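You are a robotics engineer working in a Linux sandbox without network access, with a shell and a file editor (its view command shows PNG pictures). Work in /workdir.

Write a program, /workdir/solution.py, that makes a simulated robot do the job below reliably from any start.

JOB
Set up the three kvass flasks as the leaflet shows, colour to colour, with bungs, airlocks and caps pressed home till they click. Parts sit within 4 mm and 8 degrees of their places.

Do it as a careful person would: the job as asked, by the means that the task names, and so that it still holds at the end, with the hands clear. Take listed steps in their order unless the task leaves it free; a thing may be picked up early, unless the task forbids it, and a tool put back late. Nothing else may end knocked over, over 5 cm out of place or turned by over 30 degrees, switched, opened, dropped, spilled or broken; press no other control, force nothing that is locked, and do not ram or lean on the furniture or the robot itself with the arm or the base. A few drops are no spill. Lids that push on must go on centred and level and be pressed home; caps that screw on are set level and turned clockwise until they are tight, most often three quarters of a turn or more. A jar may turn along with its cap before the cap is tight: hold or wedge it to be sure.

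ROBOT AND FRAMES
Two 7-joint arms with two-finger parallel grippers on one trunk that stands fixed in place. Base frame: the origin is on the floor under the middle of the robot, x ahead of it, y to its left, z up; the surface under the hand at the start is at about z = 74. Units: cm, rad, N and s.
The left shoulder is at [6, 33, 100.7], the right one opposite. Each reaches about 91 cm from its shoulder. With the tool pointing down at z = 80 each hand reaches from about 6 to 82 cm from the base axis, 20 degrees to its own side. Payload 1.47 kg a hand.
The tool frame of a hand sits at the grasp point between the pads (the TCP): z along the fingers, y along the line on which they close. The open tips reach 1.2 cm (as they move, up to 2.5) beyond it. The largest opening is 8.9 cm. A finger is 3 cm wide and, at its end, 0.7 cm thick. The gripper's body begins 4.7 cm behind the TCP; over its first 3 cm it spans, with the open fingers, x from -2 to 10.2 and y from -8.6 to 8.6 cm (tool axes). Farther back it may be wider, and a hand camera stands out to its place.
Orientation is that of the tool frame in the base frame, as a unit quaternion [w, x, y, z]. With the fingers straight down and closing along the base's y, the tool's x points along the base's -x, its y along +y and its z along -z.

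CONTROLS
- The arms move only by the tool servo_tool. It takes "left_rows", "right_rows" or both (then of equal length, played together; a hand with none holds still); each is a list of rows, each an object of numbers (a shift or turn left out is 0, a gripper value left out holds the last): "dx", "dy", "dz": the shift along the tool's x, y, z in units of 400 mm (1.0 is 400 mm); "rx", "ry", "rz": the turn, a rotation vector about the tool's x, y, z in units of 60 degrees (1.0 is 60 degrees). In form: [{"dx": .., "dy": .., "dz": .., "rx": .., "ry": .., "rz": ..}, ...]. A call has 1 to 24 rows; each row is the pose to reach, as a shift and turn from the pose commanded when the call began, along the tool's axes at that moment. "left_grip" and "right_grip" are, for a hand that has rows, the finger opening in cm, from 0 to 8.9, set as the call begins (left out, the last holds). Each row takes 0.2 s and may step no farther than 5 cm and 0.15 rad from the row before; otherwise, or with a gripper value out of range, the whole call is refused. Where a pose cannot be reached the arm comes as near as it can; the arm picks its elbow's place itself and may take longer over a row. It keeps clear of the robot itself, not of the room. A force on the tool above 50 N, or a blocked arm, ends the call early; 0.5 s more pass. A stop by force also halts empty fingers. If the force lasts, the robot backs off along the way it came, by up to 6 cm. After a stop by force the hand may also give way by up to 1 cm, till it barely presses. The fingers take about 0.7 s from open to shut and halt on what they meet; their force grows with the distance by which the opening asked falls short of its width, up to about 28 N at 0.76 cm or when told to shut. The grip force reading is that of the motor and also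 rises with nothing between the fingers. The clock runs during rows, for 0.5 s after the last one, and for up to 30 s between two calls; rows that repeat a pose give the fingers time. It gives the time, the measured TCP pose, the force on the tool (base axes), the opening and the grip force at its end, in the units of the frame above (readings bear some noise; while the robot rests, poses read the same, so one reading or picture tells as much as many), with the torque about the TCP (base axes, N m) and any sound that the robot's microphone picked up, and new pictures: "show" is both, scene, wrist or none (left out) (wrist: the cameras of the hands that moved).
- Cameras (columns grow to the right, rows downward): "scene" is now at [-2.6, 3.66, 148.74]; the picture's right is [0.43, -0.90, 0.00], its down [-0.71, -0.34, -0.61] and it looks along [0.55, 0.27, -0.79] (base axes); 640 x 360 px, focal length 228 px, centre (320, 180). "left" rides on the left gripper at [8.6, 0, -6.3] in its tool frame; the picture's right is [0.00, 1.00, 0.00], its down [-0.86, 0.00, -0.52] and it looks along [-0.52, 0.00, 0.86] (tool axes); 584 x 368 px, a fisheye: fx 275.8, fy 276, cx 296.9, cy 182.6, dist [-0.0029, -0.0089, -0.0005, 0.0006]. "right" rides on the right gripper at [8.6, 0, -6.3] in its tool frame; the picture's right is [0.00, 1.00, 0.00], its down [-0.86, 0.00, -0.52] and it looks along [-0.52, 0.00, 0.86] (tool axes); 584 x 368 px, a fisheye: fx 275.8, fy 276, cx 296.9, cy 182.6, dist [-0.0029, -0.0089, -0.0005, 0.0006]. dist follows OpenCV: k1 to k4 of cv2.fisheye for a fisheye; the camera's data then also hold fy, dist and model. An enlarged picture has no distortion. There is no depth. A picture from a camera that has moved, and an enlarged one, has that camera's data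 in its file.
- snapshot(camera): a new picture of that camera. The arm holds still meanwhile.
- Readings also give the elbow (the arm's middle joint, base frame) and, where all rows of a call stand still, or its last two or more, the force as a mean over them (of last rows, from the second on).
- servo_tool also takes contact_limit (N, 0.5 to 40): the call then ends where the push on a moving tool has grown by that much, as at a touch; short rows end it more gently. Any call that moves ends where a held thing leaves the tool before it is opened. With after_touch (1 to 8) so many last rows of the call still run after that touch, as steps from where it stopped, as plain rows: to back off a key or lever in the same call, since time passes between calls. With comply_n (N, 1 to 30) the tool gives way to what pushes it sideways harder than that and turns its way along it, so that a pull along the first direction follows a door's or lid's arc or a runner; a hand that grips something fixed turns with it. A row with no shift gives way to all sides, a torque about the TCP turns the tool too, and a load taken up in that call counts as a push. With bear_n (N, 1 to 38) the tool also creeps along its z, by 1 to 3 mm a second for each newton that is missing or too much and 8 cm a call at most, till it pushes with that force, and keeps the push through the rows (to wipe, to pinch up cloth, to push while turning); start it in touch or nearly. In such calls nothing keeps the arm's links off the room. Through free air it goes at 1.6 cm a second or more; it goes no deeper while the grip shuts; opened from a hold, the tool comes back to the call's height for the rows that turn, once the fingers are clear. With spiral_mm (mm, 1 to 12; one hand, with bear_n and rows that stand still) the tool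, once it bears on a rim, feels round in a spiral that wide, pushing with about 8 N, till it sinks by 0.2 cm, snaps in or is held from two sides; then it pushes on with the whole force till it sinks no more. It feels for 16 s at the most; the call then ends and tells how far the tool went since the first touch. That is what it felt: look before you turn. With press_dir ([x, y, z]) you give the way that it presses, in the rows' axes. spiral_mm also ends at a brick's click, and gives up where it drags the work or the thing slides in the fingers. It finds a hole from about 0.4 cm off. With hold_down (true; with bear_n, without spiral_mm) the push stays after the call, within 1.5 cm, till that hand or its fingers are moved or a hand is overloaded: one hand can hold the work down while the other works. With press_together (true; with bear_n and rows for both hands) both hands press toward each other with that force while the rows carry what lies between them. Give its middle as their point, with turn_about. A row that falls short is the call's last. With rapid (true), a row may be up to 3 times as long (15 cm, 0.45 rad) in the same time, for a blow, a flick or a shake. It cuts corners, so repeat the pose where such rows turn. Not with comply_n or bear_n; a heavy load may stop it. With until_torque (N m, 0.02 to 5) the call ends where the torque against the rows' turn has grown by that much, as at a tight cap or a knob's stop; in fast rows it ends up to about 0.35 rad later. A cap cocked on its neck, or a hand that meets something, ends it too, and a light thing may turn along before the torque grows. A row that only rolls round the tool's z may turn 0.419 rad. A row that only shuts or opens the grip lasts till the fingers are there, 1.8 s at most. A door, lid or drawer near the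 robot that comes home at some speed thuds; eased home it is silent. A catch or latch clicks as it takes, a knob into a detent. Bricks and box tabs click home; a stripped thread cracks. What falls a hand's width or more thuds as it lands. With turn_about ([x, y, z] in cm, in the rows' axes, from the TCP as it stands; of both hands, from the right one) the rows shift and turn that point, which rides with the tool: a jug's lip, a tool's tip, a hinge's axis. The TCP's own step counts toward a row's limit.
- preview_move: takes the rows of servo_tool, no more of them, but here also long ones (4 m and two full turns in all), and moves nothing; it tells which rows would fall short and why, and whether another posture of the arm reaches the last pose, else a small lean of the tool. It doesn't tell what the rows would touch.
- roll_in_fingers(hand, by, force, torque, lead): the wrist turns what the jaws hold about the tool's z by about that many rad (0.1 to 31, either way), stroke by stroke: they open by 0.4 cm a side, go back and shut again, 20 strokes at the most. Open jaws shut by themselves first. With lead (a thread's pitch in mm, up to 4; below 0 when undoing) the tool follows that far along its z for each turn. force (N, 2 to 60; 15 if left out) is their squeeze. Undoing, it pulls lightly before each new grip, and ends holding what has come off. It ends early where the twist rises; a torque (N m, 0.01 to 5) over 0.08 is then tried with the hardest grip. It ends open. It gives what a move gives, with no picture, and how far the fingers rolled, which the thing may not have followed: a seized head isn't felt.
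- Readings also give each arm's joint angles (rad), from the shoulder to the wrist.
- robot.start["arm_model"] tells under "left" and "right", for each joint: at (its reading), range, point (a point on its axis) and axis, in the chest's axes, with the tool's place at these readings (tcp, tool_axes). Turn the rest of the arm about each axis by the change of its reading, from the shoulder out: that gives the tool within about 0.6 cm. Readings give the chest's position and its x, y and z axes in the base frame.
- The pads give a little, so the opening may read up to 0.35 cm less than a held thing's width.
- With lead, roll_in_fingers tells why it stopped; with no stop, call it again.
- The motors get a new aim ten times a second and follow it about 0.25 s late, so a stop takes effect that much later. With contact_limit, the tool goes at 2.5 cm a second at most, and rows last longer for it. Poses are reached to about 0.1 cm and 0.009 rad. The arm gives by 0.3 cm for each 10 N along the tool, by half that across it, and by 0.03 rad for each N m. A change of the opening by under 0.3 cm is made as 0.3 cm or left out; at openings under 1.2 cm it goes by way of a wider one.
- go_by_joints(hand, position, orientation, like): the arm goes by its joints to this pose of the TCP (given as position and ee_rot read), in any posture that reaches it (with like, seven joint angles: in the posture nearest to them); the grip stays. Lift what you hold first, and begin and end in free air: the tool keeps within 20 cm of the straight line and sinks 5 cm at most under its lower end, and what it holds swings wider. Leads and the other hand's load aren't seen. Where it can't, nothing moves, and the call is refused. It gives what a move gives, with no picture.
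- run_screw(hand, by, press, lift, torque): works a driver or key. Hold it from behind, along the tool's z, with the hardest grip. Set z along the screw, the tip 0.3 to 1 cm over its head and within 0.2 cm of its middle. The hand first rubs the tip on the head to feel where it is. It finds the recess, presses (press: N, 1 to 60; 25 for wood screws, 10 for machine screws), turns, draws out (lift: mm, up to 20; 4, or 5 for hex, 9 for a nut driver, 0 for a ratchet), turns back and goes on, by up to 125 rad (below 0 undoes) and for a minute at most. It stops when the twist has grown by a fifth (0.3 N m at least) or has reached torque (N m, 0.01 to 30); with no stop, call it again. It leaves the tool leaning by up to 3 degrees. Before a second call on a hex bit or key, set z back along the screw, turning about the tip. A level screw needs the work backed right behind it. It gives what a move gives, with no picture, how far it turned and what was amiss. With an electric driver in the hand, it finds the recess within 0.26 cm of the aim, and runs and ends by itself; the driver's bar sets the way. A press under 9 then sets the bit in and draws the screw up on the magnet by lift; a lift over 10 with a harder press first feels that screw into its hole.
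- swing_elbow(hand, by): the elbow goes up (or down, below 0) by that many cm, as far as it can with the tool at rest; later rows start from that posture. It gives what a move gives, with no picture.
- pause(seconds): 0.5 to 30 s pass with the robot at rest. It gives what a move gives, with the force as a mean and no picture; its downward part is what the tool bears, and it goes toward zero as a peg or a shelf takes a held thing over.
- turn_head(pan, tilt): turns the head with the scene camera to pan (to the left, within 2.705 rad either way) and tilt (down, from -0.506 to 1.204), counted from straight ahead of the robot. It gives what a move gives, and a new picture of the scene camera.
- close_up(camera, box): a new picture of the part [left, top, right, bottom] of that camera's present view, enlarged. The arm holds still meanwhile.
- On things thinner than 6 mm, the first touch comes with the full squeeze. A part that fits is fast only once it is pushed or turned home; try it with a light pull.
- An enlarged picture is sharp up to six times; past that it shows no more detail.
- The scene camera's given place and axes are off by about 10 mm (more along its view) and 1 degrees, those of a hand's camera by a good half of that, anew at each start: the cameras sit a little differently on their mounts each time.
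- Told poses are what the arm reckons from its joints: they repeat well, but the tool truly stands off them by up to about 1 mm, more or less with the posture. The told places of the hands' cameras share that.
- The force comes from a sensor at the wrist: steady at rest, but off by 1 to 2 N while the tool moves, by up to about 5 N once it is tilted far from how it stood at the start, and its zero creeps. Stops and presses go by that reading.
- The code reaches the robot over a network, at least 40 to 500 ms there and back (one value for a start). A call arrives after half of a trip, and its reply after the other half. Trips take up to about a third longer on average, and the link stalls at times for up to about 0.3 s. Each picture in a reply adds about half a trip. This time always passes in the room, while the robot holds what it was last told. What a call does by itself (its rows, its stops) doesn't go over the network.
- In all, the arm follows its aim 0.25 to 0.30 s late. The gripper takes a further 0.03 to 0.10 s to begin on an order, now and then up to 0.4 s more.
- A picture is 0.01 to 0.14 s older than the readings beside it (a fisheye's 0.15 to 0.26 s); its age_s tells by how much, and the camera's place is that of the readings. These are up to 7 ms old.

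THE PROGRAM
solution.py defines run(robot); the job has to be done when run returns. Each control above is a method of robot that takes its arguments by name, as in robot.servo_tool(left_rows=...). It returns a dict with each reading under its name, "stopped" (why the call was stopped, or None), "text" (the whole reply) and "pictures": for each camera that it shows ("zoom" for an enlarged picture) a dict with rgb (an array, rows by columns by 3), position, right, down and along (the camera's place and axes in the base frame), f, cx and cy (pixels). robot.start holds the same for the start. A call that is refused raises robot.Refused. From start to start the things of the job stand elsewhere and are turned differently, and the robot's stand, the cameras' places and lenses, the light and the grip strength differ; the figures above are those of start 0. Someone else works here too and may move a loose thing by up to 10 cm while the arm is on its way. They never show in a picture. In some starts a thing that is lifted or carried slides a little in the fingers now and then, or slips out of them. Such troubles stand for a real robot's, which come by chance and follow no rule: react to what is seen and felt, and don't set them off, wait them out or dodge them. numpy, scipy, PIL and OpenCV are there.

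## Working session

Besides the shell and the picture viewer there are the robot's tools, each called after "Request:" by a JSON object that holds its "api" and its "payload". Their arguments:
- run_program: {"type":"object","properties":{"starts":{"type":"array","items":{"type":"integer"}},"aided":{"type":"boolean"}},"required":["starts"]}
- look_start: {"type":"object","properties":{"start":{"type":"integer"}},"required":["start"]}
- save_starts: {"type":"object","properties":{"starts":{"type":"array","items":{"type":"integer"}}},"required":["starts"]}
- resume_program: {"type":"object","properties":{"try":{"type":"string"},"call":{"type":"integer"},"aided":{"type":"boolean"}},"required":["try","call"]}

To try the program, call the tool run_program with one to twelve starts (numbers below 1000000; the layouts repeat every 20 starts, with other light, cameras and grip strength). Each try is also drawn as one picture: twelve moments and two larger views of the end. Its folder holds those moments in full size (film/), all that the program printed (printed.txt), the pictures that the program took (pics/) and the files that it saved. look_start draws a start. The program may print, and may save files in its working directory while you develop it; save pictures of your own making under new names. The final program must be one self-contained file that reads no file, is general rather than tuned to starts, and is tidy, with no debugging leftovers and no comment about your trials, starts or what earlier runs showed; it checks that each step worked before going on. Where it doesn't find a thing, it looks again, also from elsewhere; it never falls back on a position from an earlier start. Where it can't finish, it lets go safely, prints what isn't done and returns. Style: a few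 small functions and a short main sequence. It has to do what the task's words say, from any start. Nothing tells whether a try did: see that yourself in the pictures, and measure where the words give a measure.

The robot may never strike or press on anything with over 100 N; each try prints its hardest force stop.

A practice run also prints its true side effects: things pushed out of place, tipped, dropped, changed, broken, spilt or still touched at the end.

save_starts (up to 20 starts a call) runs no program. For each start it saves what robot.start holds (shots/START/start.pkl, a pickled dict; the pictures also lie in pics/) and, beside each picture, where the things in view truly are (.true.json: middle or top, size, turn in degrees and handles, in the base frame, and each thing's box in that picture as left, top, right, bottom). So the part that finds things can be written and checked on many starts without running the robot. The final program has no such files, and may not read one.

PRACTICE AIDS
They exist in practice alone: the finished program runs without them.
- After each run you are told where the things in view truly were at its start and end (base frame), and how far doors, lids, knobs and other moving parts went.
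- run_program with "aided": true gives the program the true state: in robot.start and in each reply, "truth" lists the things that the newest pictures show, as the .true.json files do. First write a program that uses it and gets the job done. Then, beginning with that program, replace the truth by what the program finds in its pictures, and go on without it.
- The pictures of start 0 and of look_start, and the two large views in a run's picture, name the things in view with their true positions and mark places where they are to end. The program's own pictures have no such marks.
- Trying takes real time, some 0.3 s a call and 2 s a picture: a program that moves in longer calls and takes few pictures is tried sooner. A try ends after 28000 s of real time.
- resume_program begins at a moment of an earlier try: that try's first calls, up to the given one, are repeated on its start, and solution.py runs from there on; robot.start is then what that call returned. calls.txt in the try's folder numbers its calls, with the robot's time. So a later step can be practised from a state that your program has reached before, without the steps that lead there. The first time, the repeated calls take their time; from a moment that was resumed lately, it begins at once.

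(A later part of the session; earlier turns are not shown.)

View /workdir/dev/m.png

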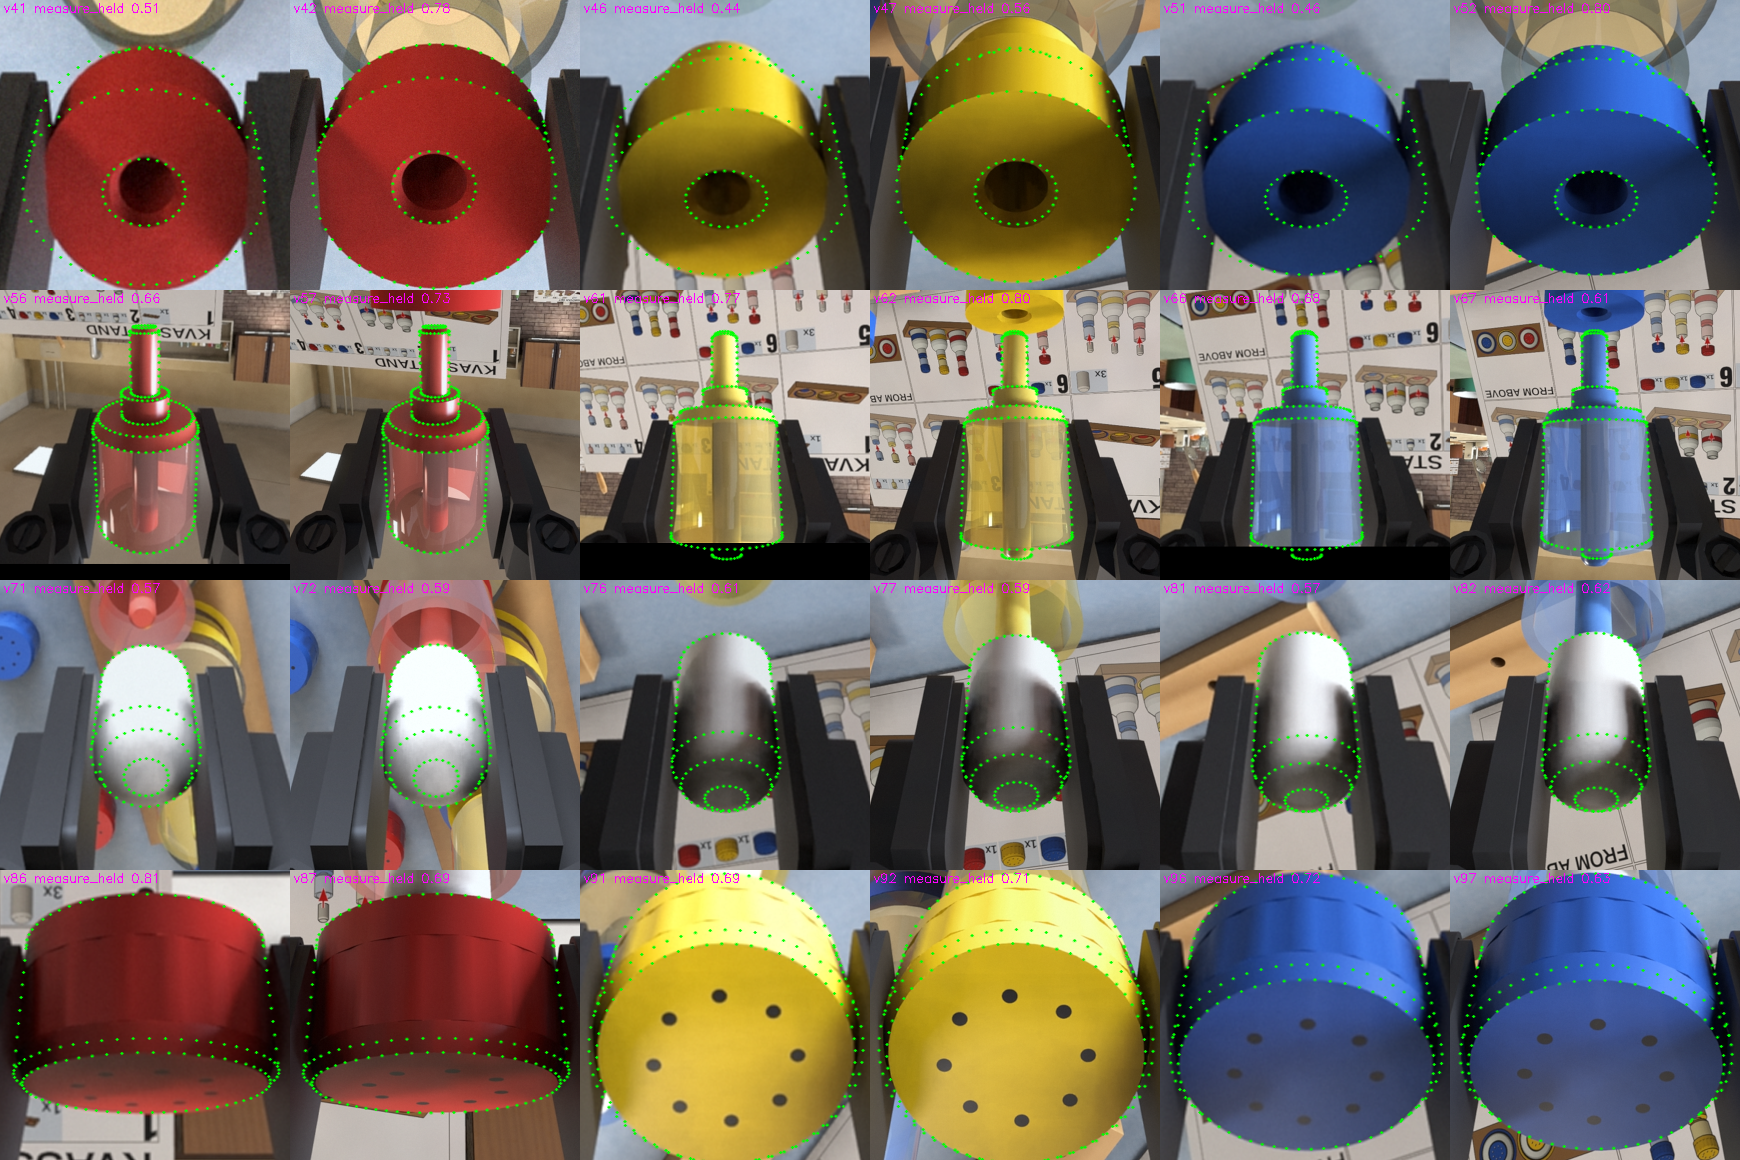

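```bash
cd /workdir && ls && wc -l src/*.py && cat src/a_base.py src/b_things.py
```

```text
__pycache__
dev
pics
runs
shots
solution.py
src
start0
  198 src/a_base.py
  156 src/b_things.py
  188 src/c_vision.py
   45 src/d_stand.py
   90 src/e_spot.py
  230 src/f_scene.py
  298 src/g_act.py
 1205 total
"""Sets up three kvass flasks: flasks, bungs, airlocks, float bells, dust caps.

Lengths are in cm, angles of the tool in degrees, all in the robot's base frame.
"""
import itertools
from dataclasses import dataclass, replace

import cv2
import numpy as np
from scipy.optimize import least_squares
from scipy.spatial.transform import Rotation

UP = np.array([0.0, 0.0, 1.0])
COLOURS = ("red", "yellow", "blue")
STEPS = ("flask", "bung", "airlock", "bell", "cap")
TABLE = 74.0


class Trouble(Exception):
    """A step did not work out."""


# ---------------------------------------------------------------- geometry

def unit(v):
    return v / np.maximum(np.linalg.norm(v, axis=-1, keepdims=True), 1e-9)


def apart(a, b):
    """Horizontal distance."""
    return float(np.hypot(a[0] - b[0], a[1] - b[1]))


def heading(degrees):
    return np.array([np.cos(np.radians(degrees)), np.sin(np.radians(degrees)), 0.0])


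def azimuth(v):
    return float(np.degrees(np.arctan2(v[1], v[0])))


def wrap(degrees):
    return (degrees + 180) % 360 - 180


def attitude(yaw, pitch):
    """Tool axes with the jaws closing level; a positive pitch tilts the fingers away from the camera."""
    return Rotation.from_euler("ZY", [yaw, -pitch], degrees=True).as_matrix() * [-1, 1, -1]


@dataclass
class Pose:
    """Place of the grasp point and attitude of the tool; yaw counts on past a half turn."""
    p: np.ndarray
    yaw: float
    pitch: float

    @property
    def R(self):
        return attitude(self.yaw, self.pitch)

    def shifted(self, by):
        return replace(self, p=self.p + by)

    def at_height(self, z):
        return self.shifted(UP * (z - self.p[2]))

    def towards(self, other, shift, turn):
        """Evenly spaced poses up to the other one, no more than a shift and a turn apart."""
        way, yaw, pitch = other.p - self.p, other.yaw - self.yaw, other.pitch - self.pitch
        n = int(max(np.linalg.norm(way) / shift, np.hypot(yaw, pitch) / turn)) + 1
        return [Pose(self.p + way * t, self.yaw + yaw * t, self.pitch + pitch * t) for t in np.arange(1, n + 1) / n]


# ---------------------------------------------------------------- the arms

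CAMERA_PLACE = np.array([8.6, 0.0, -6.3])
CAMERA_AXES = np.array([[0, 1, 0], [-0.8549, 0, -0.5187], [-0.5187, 0, 0.8549]]).T
REST_JOINTS = [-0.35, -0.63, -0.23, 2.14, -0.14, 1.62, -2.63]
OPEN, REACH = 8.9, 63.0


class Arm:
    def __init__(self, robot, name):
        self.robot, self.name = robot, name
        self.side = 1 if name == "left" else -1
        self.shoulder = robot.start["chest position"] + np.array(robot.start["arm_model"][name]["point"][0])
        self.rest = Pose(np.array([28.0, 52.0 * self.side, 112.0]), 60.0 * self.side, 0.0)
        self.lens = robot.start["pictures"][name]
        self.mount, self.table_colour = np.zeros(6), np.log([125.0, 130.0, 134.0])
        self.sounds = ""
        self.note(robot.start)

    def note(self, reply):
        """Takes over the readings of a reply."""
        w, x, y, z = reply[self.name + "_ee_rot"]
        self.p, self.R = np.array(reply[self.name + "_position"], float), Rotation.from_quat([x, y, z, w]).as_matrix()
        self.force, self.gap = np.array(reply[self.name + "_force"], float), reply[self.name + "_finger_gap"]
        wound = azimuth(self.p - self.shoulder) + self.side * (180 + np.degrees(reply[self.name + "_joint angles"][6]))
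        yaw = wound + wrap(azimuth(self.R[:, 1]) - 90 - wound)
        self.pose = Pose(self.p, yaw, float(np.degrees(np.arctan2(self.R[:, 2] @ heading(yaw), -self.R[2, 2]))))
        self.sounds += " ".join(line for line in reply["text"].splitlines() if line.startswith("heard"))
        return reply

    def stretch(self, pose):
        """How far the wrist is from the shoulder in a pose."""
        fingers = pose.R[:, 2]
        arm = pose.p - 24.7 * fingers - self.shoulder
        return float(np.hypot(arm @ fingers, np.linalg.norm(np.cross(arm, fingers)) - 7.6))

    def within_reach(self, pose):
        """The pose, drawn in towards the shoulder as far as is needed."""
        while self.stretch(pose) > REACH and apart(pose.p, self.shoulder) > 30:
            pose = pose.shifted(unit((self.shoulder - pose.p) * [1, 1, 0]) * (self.stretch(pose) - REACH + 0.05))
        return pose

    def winding(self, pose):
        """How far the wrist is turned on from the stop at which the camera faces the shoulder."""
        return self.side * (pose.yaw - azimuth(pose.p - self.shoulder))

    def wound(self, pose):
        """The same pose with its yaw counted as this wrist gets there."""
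        return replace(pose, yaw=pose.yaw - self.side * 360 * np.floor(self.winding(pose) / 360))

    def rows(self, poses):
        steps = [np.r_[(q.p - self.p) @ self.R / 40, Rotation.from_matrix(self.R.T @ q.R).as_rotvec() * 3 / np.pi]
                 for q in poses]
        return [dict(zip(("dx", "dy", "dz", "rx", "ry", "rz"), map(float, step))) for step in steps]

    def servo(self, rows, grip=None, **options):
        if grip is not None:
            options[self.name + "_grip"] = float(np.clip(grip, 0, OPEN))
        return self.note(self.robot.servo_tool(**{self.name + "_rows": rows}, **options))

    def move(self, *goals, step=4.0, settle=1, **options):
        """Goes through the goals in straight lines; tells whether it got there without a stop."""
        path = [self.pose]
        for goal in goals:
            path += path[-1].towards(goal, step, 7.0)
        path = path[1:] + path[-1:] * settle
        for first in range(0, len(path), 20):
            if self.servo(self.rows(path[first:first + 20]), **options)["stopped"]:
                return False
            if np.linalg.norm(self.p - path[first:first + 20][-1].p) > 0.8:
                return False
        return True

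    def reaches(self, goals):
        """Whether the arm could go through the goals from where it is."""
        path = [self.pose]
        for goal in goals:
            path += path[-1].towards(goal, 80.0, 45.0)
        try:
            return "every row is in reach" in self.robot.preview_move(**{self.name + "_rows": self.rows(path[1:])})["text"]
        except self.robot.Refused:
            return False

    def set_jaws(self, gap):
        self.servo([{"dx": 0.0}] * 4, grip=gap)

    def bear_down(self, force, **options):
        self.servo([{"dx": 0.0}] * 4, bear_n=force, press_dir=(-UP @ self.R).tolist(), **options)

    def unwind(self):
        """From free air, brings the arm to its resting place with the elbow up and the wrist unwound."""
        x, y, z, w = Rotation.from_matrix(self.rest.R).as_quat()
        self.note(self.robot.go_by_joints(hand=self.name, position=self.rest.p.tolist(),
                                          orientation=[w, x, y, z], like=REST_JOINTS))

    def come_to_rest(self):
        for _ in range(6):
            before = self.p + self.R @ CAMERA_PLACE
            self.note(self.robot.pause(seconds=0.6))
            if np.linalg.norm(self.p + self.R @ CAMERA_PLACE - before) < 0.04:
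                return

    def look(self, point, radius):
        """An enlarged picture of the hand's camera that shows so many cm round a point."""
        self.come_to_rest()
        x, y, z = ((point - self.p) @ self.R - CAMERA_PLACE) @ CAMERA_AXES
        half, z = min(0.85, radius / max(z, 1.0)), max(z, 1.0)
        middle = np.clip([x / z, y / z], [-0.9, min(-0.8 + half / 2, 0)], [0.9, 0.6])
        corners = middle + half * np.array([[-1, -1], [-1, 1], [1, -1], [1, 1]])
        slope = np.maximum(np.linalg.norm(corners, axis=1, keepdims=True), 1e-6)
        u, v = (corners * np.arctan(slope) / slope * self.lens["f"] + [self.lens["cx"], self.lens["cy"]]).T
        height, width = self.lens["rgb"].shape[:2]
        box = np.clip([u[:2].max(), v[::2].max(), u[2:].min(), v[1::2].min()], 0, [width, height] * 2)
        reply = self.robot.close_up(camera=self.name, box=[int(b) for b in box])
        return View(reply["pictures"]["zoom"], self)


def viewpoint(point, yaw, pitch, height):
    """The pose at that height from which the camera has the point well clear of the fingers."""
    R = attitude(yaw, pitch)
    sight = R @ CAMERA_AXES @ [0, -0.2, 1]
    camera = point - sight * (point[2] - height - (R @ CAMERA_PLACE)[2]) / sight[2]
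    return Pose(camera - R @ CAMERA_PLACE, yaw, pitch)


# ---------------------------------------------------------------- the things

@dataclass
class Shape:
    """A body of revolution, as (height, radius) pairs from its foot up."""
    profile: list
    marks: list = ()      # further circles that show on it
    width: float = 0.0    # between the jaws
    station: float = 0.0  # height at which the jaws take it
    depth: float = 0.0    # how far the finger tips reach past that point
    seat: float = 0.0     # height of its foot over the foot of what it sits on
    opaque: list = None   # the profile of what shows through its glass

    @property
    def height(self):
        return self.profile[-1][0]

    @property
    def radius(self):
        return max(r for _, r in self.profile)


STAND_SIZE, RACK_SIZE, LEAFLET_SIZE = (10.4, 28.0, 2.9), (5.0, 19.0, 3.0), (19.4, 41.8, 26.0)
WELL_PITCH, WELL_DEPTH, LEAFLET_LEAN = 8.8, 1.6, np.radians(30)
SHAPES = {
    "well": Shape([(0, 4.15)]),
    "floor": Shape([(0, 1.95)]),
    "flask": Shape([(0, 3.5), (7.6, 3.5), (8.7, 2.8), (9.7, 1.85), (11.8, 1.85)], [(11.8, 1.85)], 3.7, 10.9, 1.0, -1.6,
                   [(3.6, 3.5), (5.9, 3.5), (5.9, 3.25), (6.8, 3.25), (7.5, 3.25)]),
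    "foam": Shape([(6.8, 3.25), (7.5, 3.25)]),
    "band": Shape([(3.6, 3.5), (5.9, 3.5)]),
    "bung": Shape([(0, 1.25), (1.2, 1.3), (1.2, 1.9), (2.4, 1.9)], [(2.4, 0.65)], 3.8, 1.8, 0.55, 10.6),
    "airlock": Shape([(0, 0.35), (0.15, 0.47), (2.2, 0.47), (2.2, 0.8), (3.0, 0.8), (3.0, 1.6), (3.4, 1.8),
                      (7.0, 1.8), (7.0, 0.47), (7.6, 0.47)], [], 3.6, 4.9, 1.2, 0.2),
    "bell": Shape([(0, 1.05), (2.7, 1.05), (3.15, 0.85), (3.4, 0.4)], [], 2.1, 2.4, 0.6, 4.6),
    "cap": Shape([(0, 2.15), (2.25, 2.15), (2.4, 2.0)], [], 4.3, 1.4, 0.8, 6.3),
}


@dataclass(eq=False)
class Thing:
    kind: str
    colour: str
    foot: np.ndarray
    axis: np.ndarray
    trust: float = 0.0

    def __str__(self):
        return f"{self.colour} {self.kind}"

    @property
    def shape(self):
        return SHAPES[self.kind]

    @property
    def middle(self):
        return self.at(self.shape.height / 2)

    @property
    def upright(self):
        return self.axis[2] > 0.99

    @property
    def top(self):
        return self.at(self.shape.height)

    def at(self, height):
        return self.foot + self.axis * height

    def moved(self, shift, turn=np.zeros(3)):
        """Shifted, and turned about its middle."""
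        axis = Rotation.from_rotvec(turn).apply(self.axis)
        return replace(self, foot=self.middle + shift - axis * self.shape.height / 2, axis=axis)

    def circles(self, pairs, n):
        """Points round it at each (height, radius), and the outward directions."""
        a = unit(np.cross(self.axis, UP if abs(self.axis[2]) < 0.9 else [1, 0, 0]))
        angles = np.linspace(0, 2 * np.pi, n, endpoint=False)[:, None]
        out = np.cos(angles) * a + np.sin(angles) * np.cross(self.axis, a)
        return np.array([self.at(z) + r * out for z, r in pairs]), out

    def hulls(self):
        """Point sets whose convex hulls make up the body."""
        rings = self.circles(self.shape.profile, 32)[0]
        return [rings[i:i + 2].reshape(-1, 3) for i in range(max(1, len(rings) - 1))]

    def distance(self, points):
        """How far points are from it."""
        offset = points - self.foot
        height = offset @ self.axis
        radius = np.linalg.norm(offset - height[..., None] * self.axis, axis=-1)
        return np.minimum.reduce([outside(radius - max(r0, r1), abs(height - (z0 + z1) / 2) - (z1 - z0) / 2)
                                  for (z0, r0), (z1, r1) in zip(self.shape.profile, self.shape.profile[1:]) if z1 > z0])

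    def edges(self, eye):
        """Points on the rims and flanks that show from the eye, each with its edge's direction."""
        points, tangents, profile = [], [], self.shape.opaque or self.shape.profile
        for z, r in [*profile, *self.shape.marks]:
            ring, out = self.circles([(z, r)], int(14 + 22 * min(r, 2.5)))
            points.append(ring[0]), tangents.append(np.cross(self.axis, out))
        side = unit(np.cross(self.axis, eye - self.middle))
        front = np.cross(side, self.axis)
        for (z0, r0), (z1, r1) in zip(profile, profile[1:]):
            for t in (np.arange(int((z1 - z0) / 0.22)) + 0.5) / max(1, int((z1 - z0) / 0.22)):
                z, r, flare = z0 + t * (z1 - z0), r0 + t * (r1 - r0), (r1 - r0) / (z1 - z0)
                sight = eye - self.at(z)
                cos = (r + flare * (sight @ self.axis)) / max(sight @ front, 1e-6)
                for sign in (-1, 1) if abs(cos) < 0.95 else ():
                    out = cos * front + sign * np.sqrt(1 - cos ** 2) * side
                    points.append([self.at(z) + r * out]), tangents.append([self.axis + flare * out])
        points, tangents = np.vstack(points), np.vstack(tangents)
        rays = points[:, None] + unit(eye - points)[:, None] * np.geomspace(0.1, 8, 24)[:, None] - self.foot
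        heights = rays @ self.axis
        radii = np.interp(heights, *np.transpose(profile), left=0, right=0)
        shown = (np.linalg.norm(rays - heights[..., None] * self.axis, axis=2) > radii - 0.02).all(axis=1)
        return points[shown], tangents[shown]


def corners(middle, size):
    return middle + np.array(list(itertools.product((-0.5, 0.5), repeat=3))) * size


@dataclass(eq=False)
class Block:
    """A box that stands on the table; its front may lean back."""
    foot: np.ndarray
    yaw: float
    size: tuple
    lean: float = 0.0

    @property
    def axes(self):
        return np.array([heading(self.yaw), heading(self.yaw + 90), UP])

    def hulls(self):
        points = corners(UP * self.size[2] / 2, self.size)
        if self.lean:
            points[1::2, 0] = self.size[2] * np.tan(self.lean) - self.size[0] / 2
        return [self.foot + points @ self.axes]

    def distance(self, points):
        x, y, z = np.moveaxis((points - self.foot) @ self.axes.T, -1, 0)
        front = z * np.sin(self.lean) - (x + self.size[0] / 2) * np.cos(self.lean)
        return outside(np.maximum(front, x - self.size[0] / 2), abs(y) - self.size[1] / 2, z - self.size[2])


def outside(*gaps):
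    """The distance from a body, given the distances from its faces."""
    return np.sqrt(sum(np.maximum(g, 0) ** 2 for g in gaps)) + np.minimum(np.maximum.reduce(gaps), 0)


def finger_tip(gap):
    """How far the finger tips reach beyond the grasp point."""
    return np.sqrt(5.5 ** 2 - (gap / 2 - 0.9) ** 2) - 3
```

```bash
cd /workdir && cat src/c_vision.py src/d_stand.py src/e_spot.py
```

```text
# ---------------------------------------------------------------- pictures

def ramp(x, low, high):
    return np.clip((x - low) / (high - low), 0, 1)


def paint(size, polygons):
    """A mask of the convex hulls of point sets given in pixels."""
    mask = np.zeros(size, np.uint8)
    for points in polygons:
        cv2.fillConvexPoly(mask, cv2.convexHull(np.int32(np.clip(points, -9e3, 9e3) * 16)), 1, shift=4)
    return mask


def sample(image, uv):
    flat = np.float32(uv).reshape(-1, uv.shape[-2], 2)
    return cv2.remap(image, flat, None, cv2.INTER_LINEAR).reshape(uv.shape[:-1] + image.shape[2:])


class View:
    """An enlarged picture of a hand's camera."""

    def __init__(self, picture, arm):
        self.arm, self.p, self.R, self.gap = arm, arm.p, arm.R, arm.gap
        self.f, self.centre = picture["f"], np.array([picture["cx"], picture["cy"]])
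        self.light = np.log(cv2.GaussianBlur(np.float32(picture["rgb"]), (0, 0), 0.7) + 4)
        self.size = self.light.shape[:2]

    @property
    def eye(self):
        return self.p + self.R @ (CAMERA_PLACE + self.arm.mount[:3])

    @property
    def axes(self):
        return self.R @ CAMERA_AXES @ Rotation.from_rotvec(self.arm.mount[3:]).as_matrix()

    def project(self, points):
        seen = (points - self.eye) @ self.axes
        return self.centre + self.f * seen[..., :2] / np.maximum(seen[..., 2:], 0.5)

    def tint(self, name):
        """How well each pixel matches a colour, judged against the colour of the table top."""
        red, green, blue = np.moveaxis(self.light - np.float32(self.arm.table_colour), 2, 0)
        a, b, bright = red - green, blue - green, (red + green + blue) / 3
        lit = ramp(np.maximum(red, blue), -1.3, -0.9)
        if name == "red":
            return ramp(a + 0.9 * b, 0.08, 0.24) * ramp(a, 0.1, 0.22) * lit
        if name == "yellow":
            return ramp(-b - 1.5 * a, 0.08, 0.2) * ramp(a, 0.02, 0.08) * ramp(-b, 0.25, 0.45) * lit
        if name == "blue":
            return ramp(b - a, 0.07, 0.19) * lit
        if name == "white":
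            return ramp(a - b + 0.22 * bright, 0.04, 0.12) * ramp(a - b, 0.48, 0.38) * ramp(abs(a + b), 0.24, 0.14) * lit
        a0, b0 = {"foam": (0.18, -0.37), "wood": (0.35, -0.48), "table": (0.01, -0.01)}[name]
        return ramp(np.hypot(a - a0, 0.6 * (b - b0)), 0.13, 0.06) * ramp(bright, -1.0, -0.7)

    def clear_of(self, hulls):
        """A mask of the pixels that show neither the robot's own fingers nor one of the given bodies."""
        tip, fingers = finger_tip(self.gap), []
        for side in (-1, 1):
            pad = corners([0, side * (self.gap / 2 + 0.6), tip - 2], [3.2, 1.4, 4.3])
            link = corners([0, side * (self.gap / 2 + 2.5), tip - 6], [3.2, 4.5, 3])
            fingers.append(self.p + np.vstack([pad, link]) @ self.R.T)
        return np.float32(1 - paint(self.size, [self.project(h) for h in [*fingers, *hulls]]))


# ---------------------------------------------------------------- fitting a shape to the edges in a picture

def twists(shifts=(), turns=()):
    """The ways in which a fit may move a thing, each as large as it is likely to be."""
    return np.array([np.r_[s, 0, 0, 0] for s in shifts] + [np.r_[0, 0, 0, t] for t in turns])


def level(span):
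    return [span * heading(0), span * heading(90)]


def edge_strength(view, uv, normals, reach):
    """How sharply the picture changes along each normal, from -reach to reach pixels."""
    offsets = np.arange(-reach - 1, reach + 2)[None, :, None] * normals[:, None]
    along = normals[:, None, ::-1] * [1, -1]
    light = sum(sample(view.light, uv[:, None] + offsets + k * along) for k in (-2, -1, 0, 1, 2)) / 5
    return np.linalg.norm(light[:, 2:] - light[:, :-2], axis=2), uv[:, None] + offsets[:, 1:-1]


def best_offset(evidence, slopes, span):
    """The move, within the span, that lays the most points on edges: a random search that narrows down."""
    rng, rows, reach = np.random.default_rng(0), np.arange(len(slopes)), evidence.shape[1] // 2
    tries = rng.uniform(-span, span, (2400, slopes.shape[1]))
    spacing = span * 1.5 / 2400 ** (1 / slopes.shape[1])
    for _ in range(4):
        blur = max(0.7, spacing * np.sqrt((slopes ** 2).sum(axis=1).mean()) / 2)
        smooth = cv2.GaussianBlur(evidence, (2 * int(3 * blur) + 1, 1), blur)
        score = smooth[rows, np.clip(np.rint(tries @ slopes.T).astype(int) + reach, 0, 2 * reach)].mean(axis=1)
        best = tries[np.argsort(-score * (1 - 0.05 * (tries ** 2).mean(axis=1)))[:40]]
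        tries = np.vstack([best, np.repeat(best, 30, axis=0) + rng.normal(0, spacing, (1200, slopes.shape[1]))])
        spacing /= 2
    return best[0]


def nearest_offset(strength, slopes):
    """The small move that lays the points exactly on the edges next to them, and the share that then lie on one."""
    rows, reach = np.arange(len(slopes)), strength.shape[1] // 2
    peak = 1 + np.argmax((strength * np.exp(-2 * np.linspace(-1, 1, 2 * reach + 1) ** 2))[:, 1:-1], axis=1)
    before, on, after = (strength[rows, peak + k] for k in (-1, 0, 1))
    miss = peak - reach + np.clip((before - after) / np.minimum(2 * (before - 2 * on + after), -1e-6), -1, 1)
    sharp, move = ramp(on, 0.02, 0.08) * (on >= 0.9 * np.maximum(before, after)), np.zeros(slopes.shape[1])
    for _ in range(6):
        weight = sharp / (1 + ((miss - slopes @ move) * 4 / reach) ** 2)
        move = np.linalg.solve(slopes.T * weight @ slopes + 10 * np.eye(len(move)), slopes.T * weight @ miss)
    return move, float(np.mean(sharp * (abs(miss - slopes @ move) < reach / 3)))


def fit(view, thing, ways, clear=None):
    """Moves a thing in the given ways till its edges lie on those in the picture; trust tells how many do."""
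    tint = np.maximum(view.tint(thing.colour), view.tint("foam") * (thing.kind == "flask"))
    clear = np.ones(view.size, np.float32) if clear is None else clear
    for span in (1.0, 0.2, 0, 0):
        points, tangents = thing.edges(view.eye)
        shown = sample(clear, view.project(points)[None])[0] > 0.99
        if shown.sum() < max(12, 0.3 * len(points)):
            return replace(thing, trust=0.0)
        points, tangents = points[shown], tangents[shown]
        uv = view.project(points)
        normals = unit(view.project(points + 0.01 * tangents) - uv)[:, ::-1] * [1, -1]
        slopes = np.transpose([100 * ((view.project(points + 0.01 * (w[:3] + np.cross(w[3:], points - thing.middle)))
                                       - uv) * normals).sum(axis=1) for w in ways])
        near = int(np.clip(0.12 * view.f / np.linalg.norm(thing.middle - view.eye), 3, 7))
        strength, places = edge_strength(view, uv, normals, near + int(min(140, span * abs(slopes).sum(axis=1).max())))
        if span:
            own = cv2.dilate(sample(tint, places), np.ones((1, 7)))
            move = best_offset(np.float32(np.tanh(strength / 0.12) * (0.3 + own)), slopes, span)
        else:
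            move, thing.trust = nearest_offset(strength, slopes)
        thing = thing.moved(*(move @ ways).reshape(2, 3))
    return thing


# ---------------------------------------------------------------- finding things by colour and outline

GRID_CORNER, GRID_SIZE, GRID_SCALE = np.array([5.0, -65.0]), (780, 600), 6.0


class Plan:
    """A picture laid flat on the level plane at a given height, as seen from above."""

    def __init__(self, view, z, hulls=()):
        self.view, self.z, self.eye = view, z, view.eye
        cells = np.mgrid[:GRID_SIZE[0], :GRID_SIZE[1]][::-1].transpose(1, 2, 0)
        self.uv = np.float32(view.project(self.place(cells)))
        self.clear = view.clear_of(hulls)
        self.seen = sample(self.clear, self.uv)

    def place(self, cells):
        return np.concatenate([GRID_CORNER + cells / GRID_SCALE, np.full(cells.shape[:-1] + (1,), self.z)], axis=-1)

    def cells(self, points):
        rays = points - self.eye
        return ((self.eye + rays * (self.z - self.eye[2]) / np.minimum(rays[..., 2:], -0.5))[..., :2] - GRID_CORNER) * GRID_SCALE

    def tint(self, name):
        return sample(self.view.tint(name) * self.clear, self.uv)

    def stencil(self, hulls):
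        """The outline of a body as a mask with a margin, and the cell of the mask's corner."""
        polygons = [self.cells(h) for h in hulls]
        low, high = np.vstack(polygons).min(axis=0).astype(int) - 6, np.vstack(polygons).max(axis=0).astype(int) + 7
        return np.float32(paint(np.clip(high - low, 1, 400)[::-1], [p - low for p in polygons])), low


def window(image, low, size):
    """A part of an image, which may reach beyond its border."""
    return cv2.warpAffine(image, np.float32([[1, 0, -low[0]], [0, 1, -low[1]]]), (int(size[1]), int(size[0])))


def match(plan, tint, hulls, reach):
    """Slides a body's outline over a tint: the best shift, the area it explains, and how well it is filled."""
    mask, low = plan.stencil(hulls)
    border = cv2.dilate(mask, np.ones((7, 7))) - mask
    reach = int(reach * GRID_SCALE)
    colour, seen = (window(image, low - reach, np.add(mask.shape, 2 * reach)) for image in (tint, plan.seen))
    gain = cv2.matchTemplate(2 * colour - seen, mask, cv2.TM_CCORR) - 0.5 * cv2.matchTemplate(colour, border, cv2.TM_CCORR)
    u, v = cv2.minMaxLoc(gain)[3]
    colour = colour[v:v + mask.shape[0], u:u + mask.shape[1]]
    filled = (colour * mask).sum() / max(mask.sum(), 1) - 0.5 * (colour * border).sum() / max(border.sum(), 1)
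    return np.array([u - reach, v - reach, 0]) / GRID_SCALE, gain[v, u] / GRID_SCALE ** 2, filled


def spot_wells(view, z):
    """The three coloured rings of the stand, or None."""
    plan, wells = Plan(view, z), {}
    radius = np.hypot(*np.mgrid[-30:31, -30:31]) / GRID_SCALE
    ring, beside = abs(radius - 3.97) < 0.3, abs(abs(radius - 3.97) - 0.8) < 0.2
    for colour in COLOURS:
        likeness = cv2.filter2D(plan.tint(colour), -1, np.float32(ring / ring.sum() - beside / beside.sum()))
        _, best, _, cell = cv2.minMaxLoc(likeness)
        wells[colour] = fit(view, Thing("well", colour, plan.place(np.array(cell)), UP), twists(level(0.4) + [1.5 * UP]), plan.clear)
        if best < 0.2 or wells[colour].trust < 0.5:
            return None
    gaps = sorted(apart(a.foot, b.foot) for a, b in itertools.combinations(wells.values(), 2))
    return wells if np.allclose(gaps, [8.8, 8.8, 17.6], rtol=0.12) else None


def calibrate(arm, views, z):
    """Works out how the camera sits on the hand from several pictures of the stand; returns the wells."""
    sightings = []
    for view in views:
        for colour, ring in (spot_wells(view, z) or {}).items():
            floor = fit(view, Thing("floor", colour, ring.foot - WELL_DEPTH * UP, UP), twists(level(0.3) + [UP]))
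            sightings += [(view, COLOURS.index(colour), drop, view.project(circle.foot), circle.foot + drop * UP)
                          for circle, drop in ((ring, 0), (floor, WELL_DEPTH)) if circle.trust > 0.7]
    if len({view for view, *_ in sightings}) < 3:
        return None

    def misses(x):
        arm.mount, wells = x[:6], np.c_[x[6:12].reshape(3, 2), [x[12]] * 3]
        pixels = [(view.project(wells[i] - drop * UP) - uv) * 400 / view.f for view, i, drop, uv, _ in sightings]
        pitch = np.sort([apart(a, b) for a, b in itertools.combinations(wells, 2)]) - WELL_PITCH * np.array([1, 1, 2])
        return np.r_[np.ravel(pixels), 30 * pitch, x[:3] / 8, x[3:6] * 4]

    first = [np.mean([s[4] for s in sightings if s[1] == i], axis=0) for i in range(3)]
    x = least_squares(misses, np.r_[arm.mount, np.ravel([w[:2] for w in first]), z], loss="soft_l1", f_scale=0.5).x
    calibrate.res = misses(x)
    return {colour: Thing("well", colour, np.r_[x[6 + 2 * i:8 + 2 * i], x[12]], UP) for i, colour in enumerate(COLOURS)}


def learn_table_colour(arm, view, middle):
    """Takes the colour of the table top from round the stand."""
    spots = middle + np.mgrid[-11:11.1:0.5, -21:21.1:0.5, :1].reshape(3, -1).T
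    uv = view.project(spots[(abs(spots - middle)[:, :2] > [7, 16]).any(axis=1)])[None]
    light = sample(view.light, uv)[sample(view.clear_of([]), uv) > 0.99]
    arm.table_colour = np.median(light - light[:, 1:2], axis=0) + np.median(light[:, 1])


def spot_block(evidence, plan, size):
    """The foot and yaw of the rectangle that best covers the evidence, with none round it."""
    found = []
    x, y = np.mgrid[-160:161, -160:161][::-1] / GRID_SCALE
    for yaw in np.arange(-12, 12.1, 1.5):
        c, s, _ = heading(yaw)
        beyond = np.maximum(abs(x * c + y * s) - size[0] / 2, abs(y * c - x * s) - size[1] / 2)
        stencil = np.float32(-np.sign(beyond) * (abs(beyond) < 2))
        _, score, _, cell = cv2.minMaxLoc(cv2.filter2D(evidence, -1, stencil / (stencil > 0).sum()))
        found.append((score, yaw, plan.place(np.array(cell))))
    return max(found, key=lambda f: f[0])


def spot_furniture(views, stand):
    """The leaflet and the wooden rack, as far as they are found."""
    plans = [Plan(view, stand.foot[2]) for view in views]
    table, paper = (np.max([cv2.blur(plan.tint(name), (3, 3)) for plan in plans], axis=0) for name in ("table", "white"))
    score, yaw, place = spot_block(paper * (1 - table) - table, plans[0], LEAFLET_SIZE)
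    found = [Block(place, yaw, LEAFLET_SIZE, LEAFLET_LEAN)] if score > 0.4 else []
    spot_furniture.sc = [score]
    plans = [Plan(view, stand.foot[2] + RACK_SIZE[2], stand.hulls()) for view in views]
    wood = sum(plan.tint("wood") for plan in plans) / np.maximum(sum(plan.seen for plan in plans), 1)
    score, yaw, place = spot_block(wood, plans[0], RACK_SIZE)
    spot_furniture.sc += [score]
    return found + [Block(place - RACK_SIZE[2] * UP, yaw, RACK_SIZE)] * (score > 0.4)


def resting(kind, colour, spot, axis):
    """A thing with its middle over a spot of the table, on which it rests."""
    shape = SHAPES[kind]
    lowest = min(z * axis[2] - r * np.hypot(axis[0], axis[1]) for z, r in shape.profile)
    return Thing(kind, colour, spot - axis * [1, 1, 0] * shape.height / 2 - lowest * UP, axis)


def guesses(colour, spot):
    """What a patch of that colour may be."""
    if colour == "white":
        return [resting("bell", colour, spot, UP)]
    if colour == "foam":
        return [Thing("foam", colour, spot, UP)]
    return [resting("bung", colour, spot, UP), resting("cap", colour, spot, UP),
            *(resting("airlock", colour, spot, heading(a)) for a in range(0, 360, 15))]


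def on_table(thing, span):
    """The ways in which a thing can lie a little differently on the table."""
    return twists(level(span), [] if abs(thing.axis[2]) > 0.99 else [0.2 * UP])


def spot_colour(plan, colour, table):
    """The things that explain the patches of one colour."""
    tint, bare, found = plan.tint(colour), plan.tint("table"), []
    left = np.uint8(cv2.morphologyEx(tint, cv2.MORPH_CLOSE, np.ones((9, 9))) > 0.5)
    for _ in range(12):
        _, radius, _, cell = cv2.minMaxLoc(cv2.distanceTransform(left, cv2.DIST_L2, 3))
        if radius < {"white": 0.6, "foam": 2.0}.get(colour, 0.9) * GRID_SCALE:
            break
        if radius > (2.2 if colour == "white" else 4.5) * GRID_SCALE:
            cv2.floodFill(left, None, cell, 0)
            continue
        spot = plan.place(np.array(cell)) * [1, 1, 0] + table * UP
        matches = sorted(((*match(plan, tint, guess.hulls(), 2.5), guess) for guess in guesses(colour, spot)), key=lambda m: m[1])
        rivals = {(guess.kind, round(guess.axis[2])): (guess.moved(shift), gain, filled) for shift, gain, filled, guess in matches
                  if filled > 0.45 and gain > 0.75 * matches[-1][1]}
        cv2.circle(left, cell, int(radius + 3), 0, -1)
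        if not rivals:
            continue
        fits = [(fit(plan.view, guess, on_table(guess, 0.5), plan.clear), gain, filled) for guess, gain, filled in rivals.values()]
        thing, _, filled = max(fits, key=lambda f: f[0].trust * f[1] ** 2)
        mask = paint(GRID_SIZE, [plan.cells(h) for h in thing.hulls()])
        border = cv2.dilate(mask, np.ones((13, 13))) > mask
        thing.trust *= float(filled * ramp(bare[border].sum() / max(plan.seen[border].sum(), 1), 0.05, 0.3))
        if thing.trust > 0.2:
            found.append(thing)
            left[border | (mask > 0)], tint[mask > 0] = 0, 0
    return found


def spot_flasks(view, table, hulls):
    """Flasks are found by their foam; the band tells the colour, where it shows."""
    flasks, clear = [], view.clear_of([])
    for foam in spot_colour(Plan(view, table + 7.2, hulls), "foam", table):
        band = replace(foam, kind="band")
        points, out = band.circles([(4.3, 3.5), (4.8, 3.5), (5.3, 3.5)], 48)
        points = points[:, (out * unit(view.eye - points[1])).sum(axis=1) > 0.12].reshape(1, -1, 3)
        shares = [sample(view.tint(c) * clear, view.project(points)).mean() if points.size > 40 else 0 for c in COLOURS]
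        flasks.append(replace(foam, kind="flask", colour=COLOURS[np.argmax(shares)] if max(shares) > 0.4 else "foam"))
    return flasks
```

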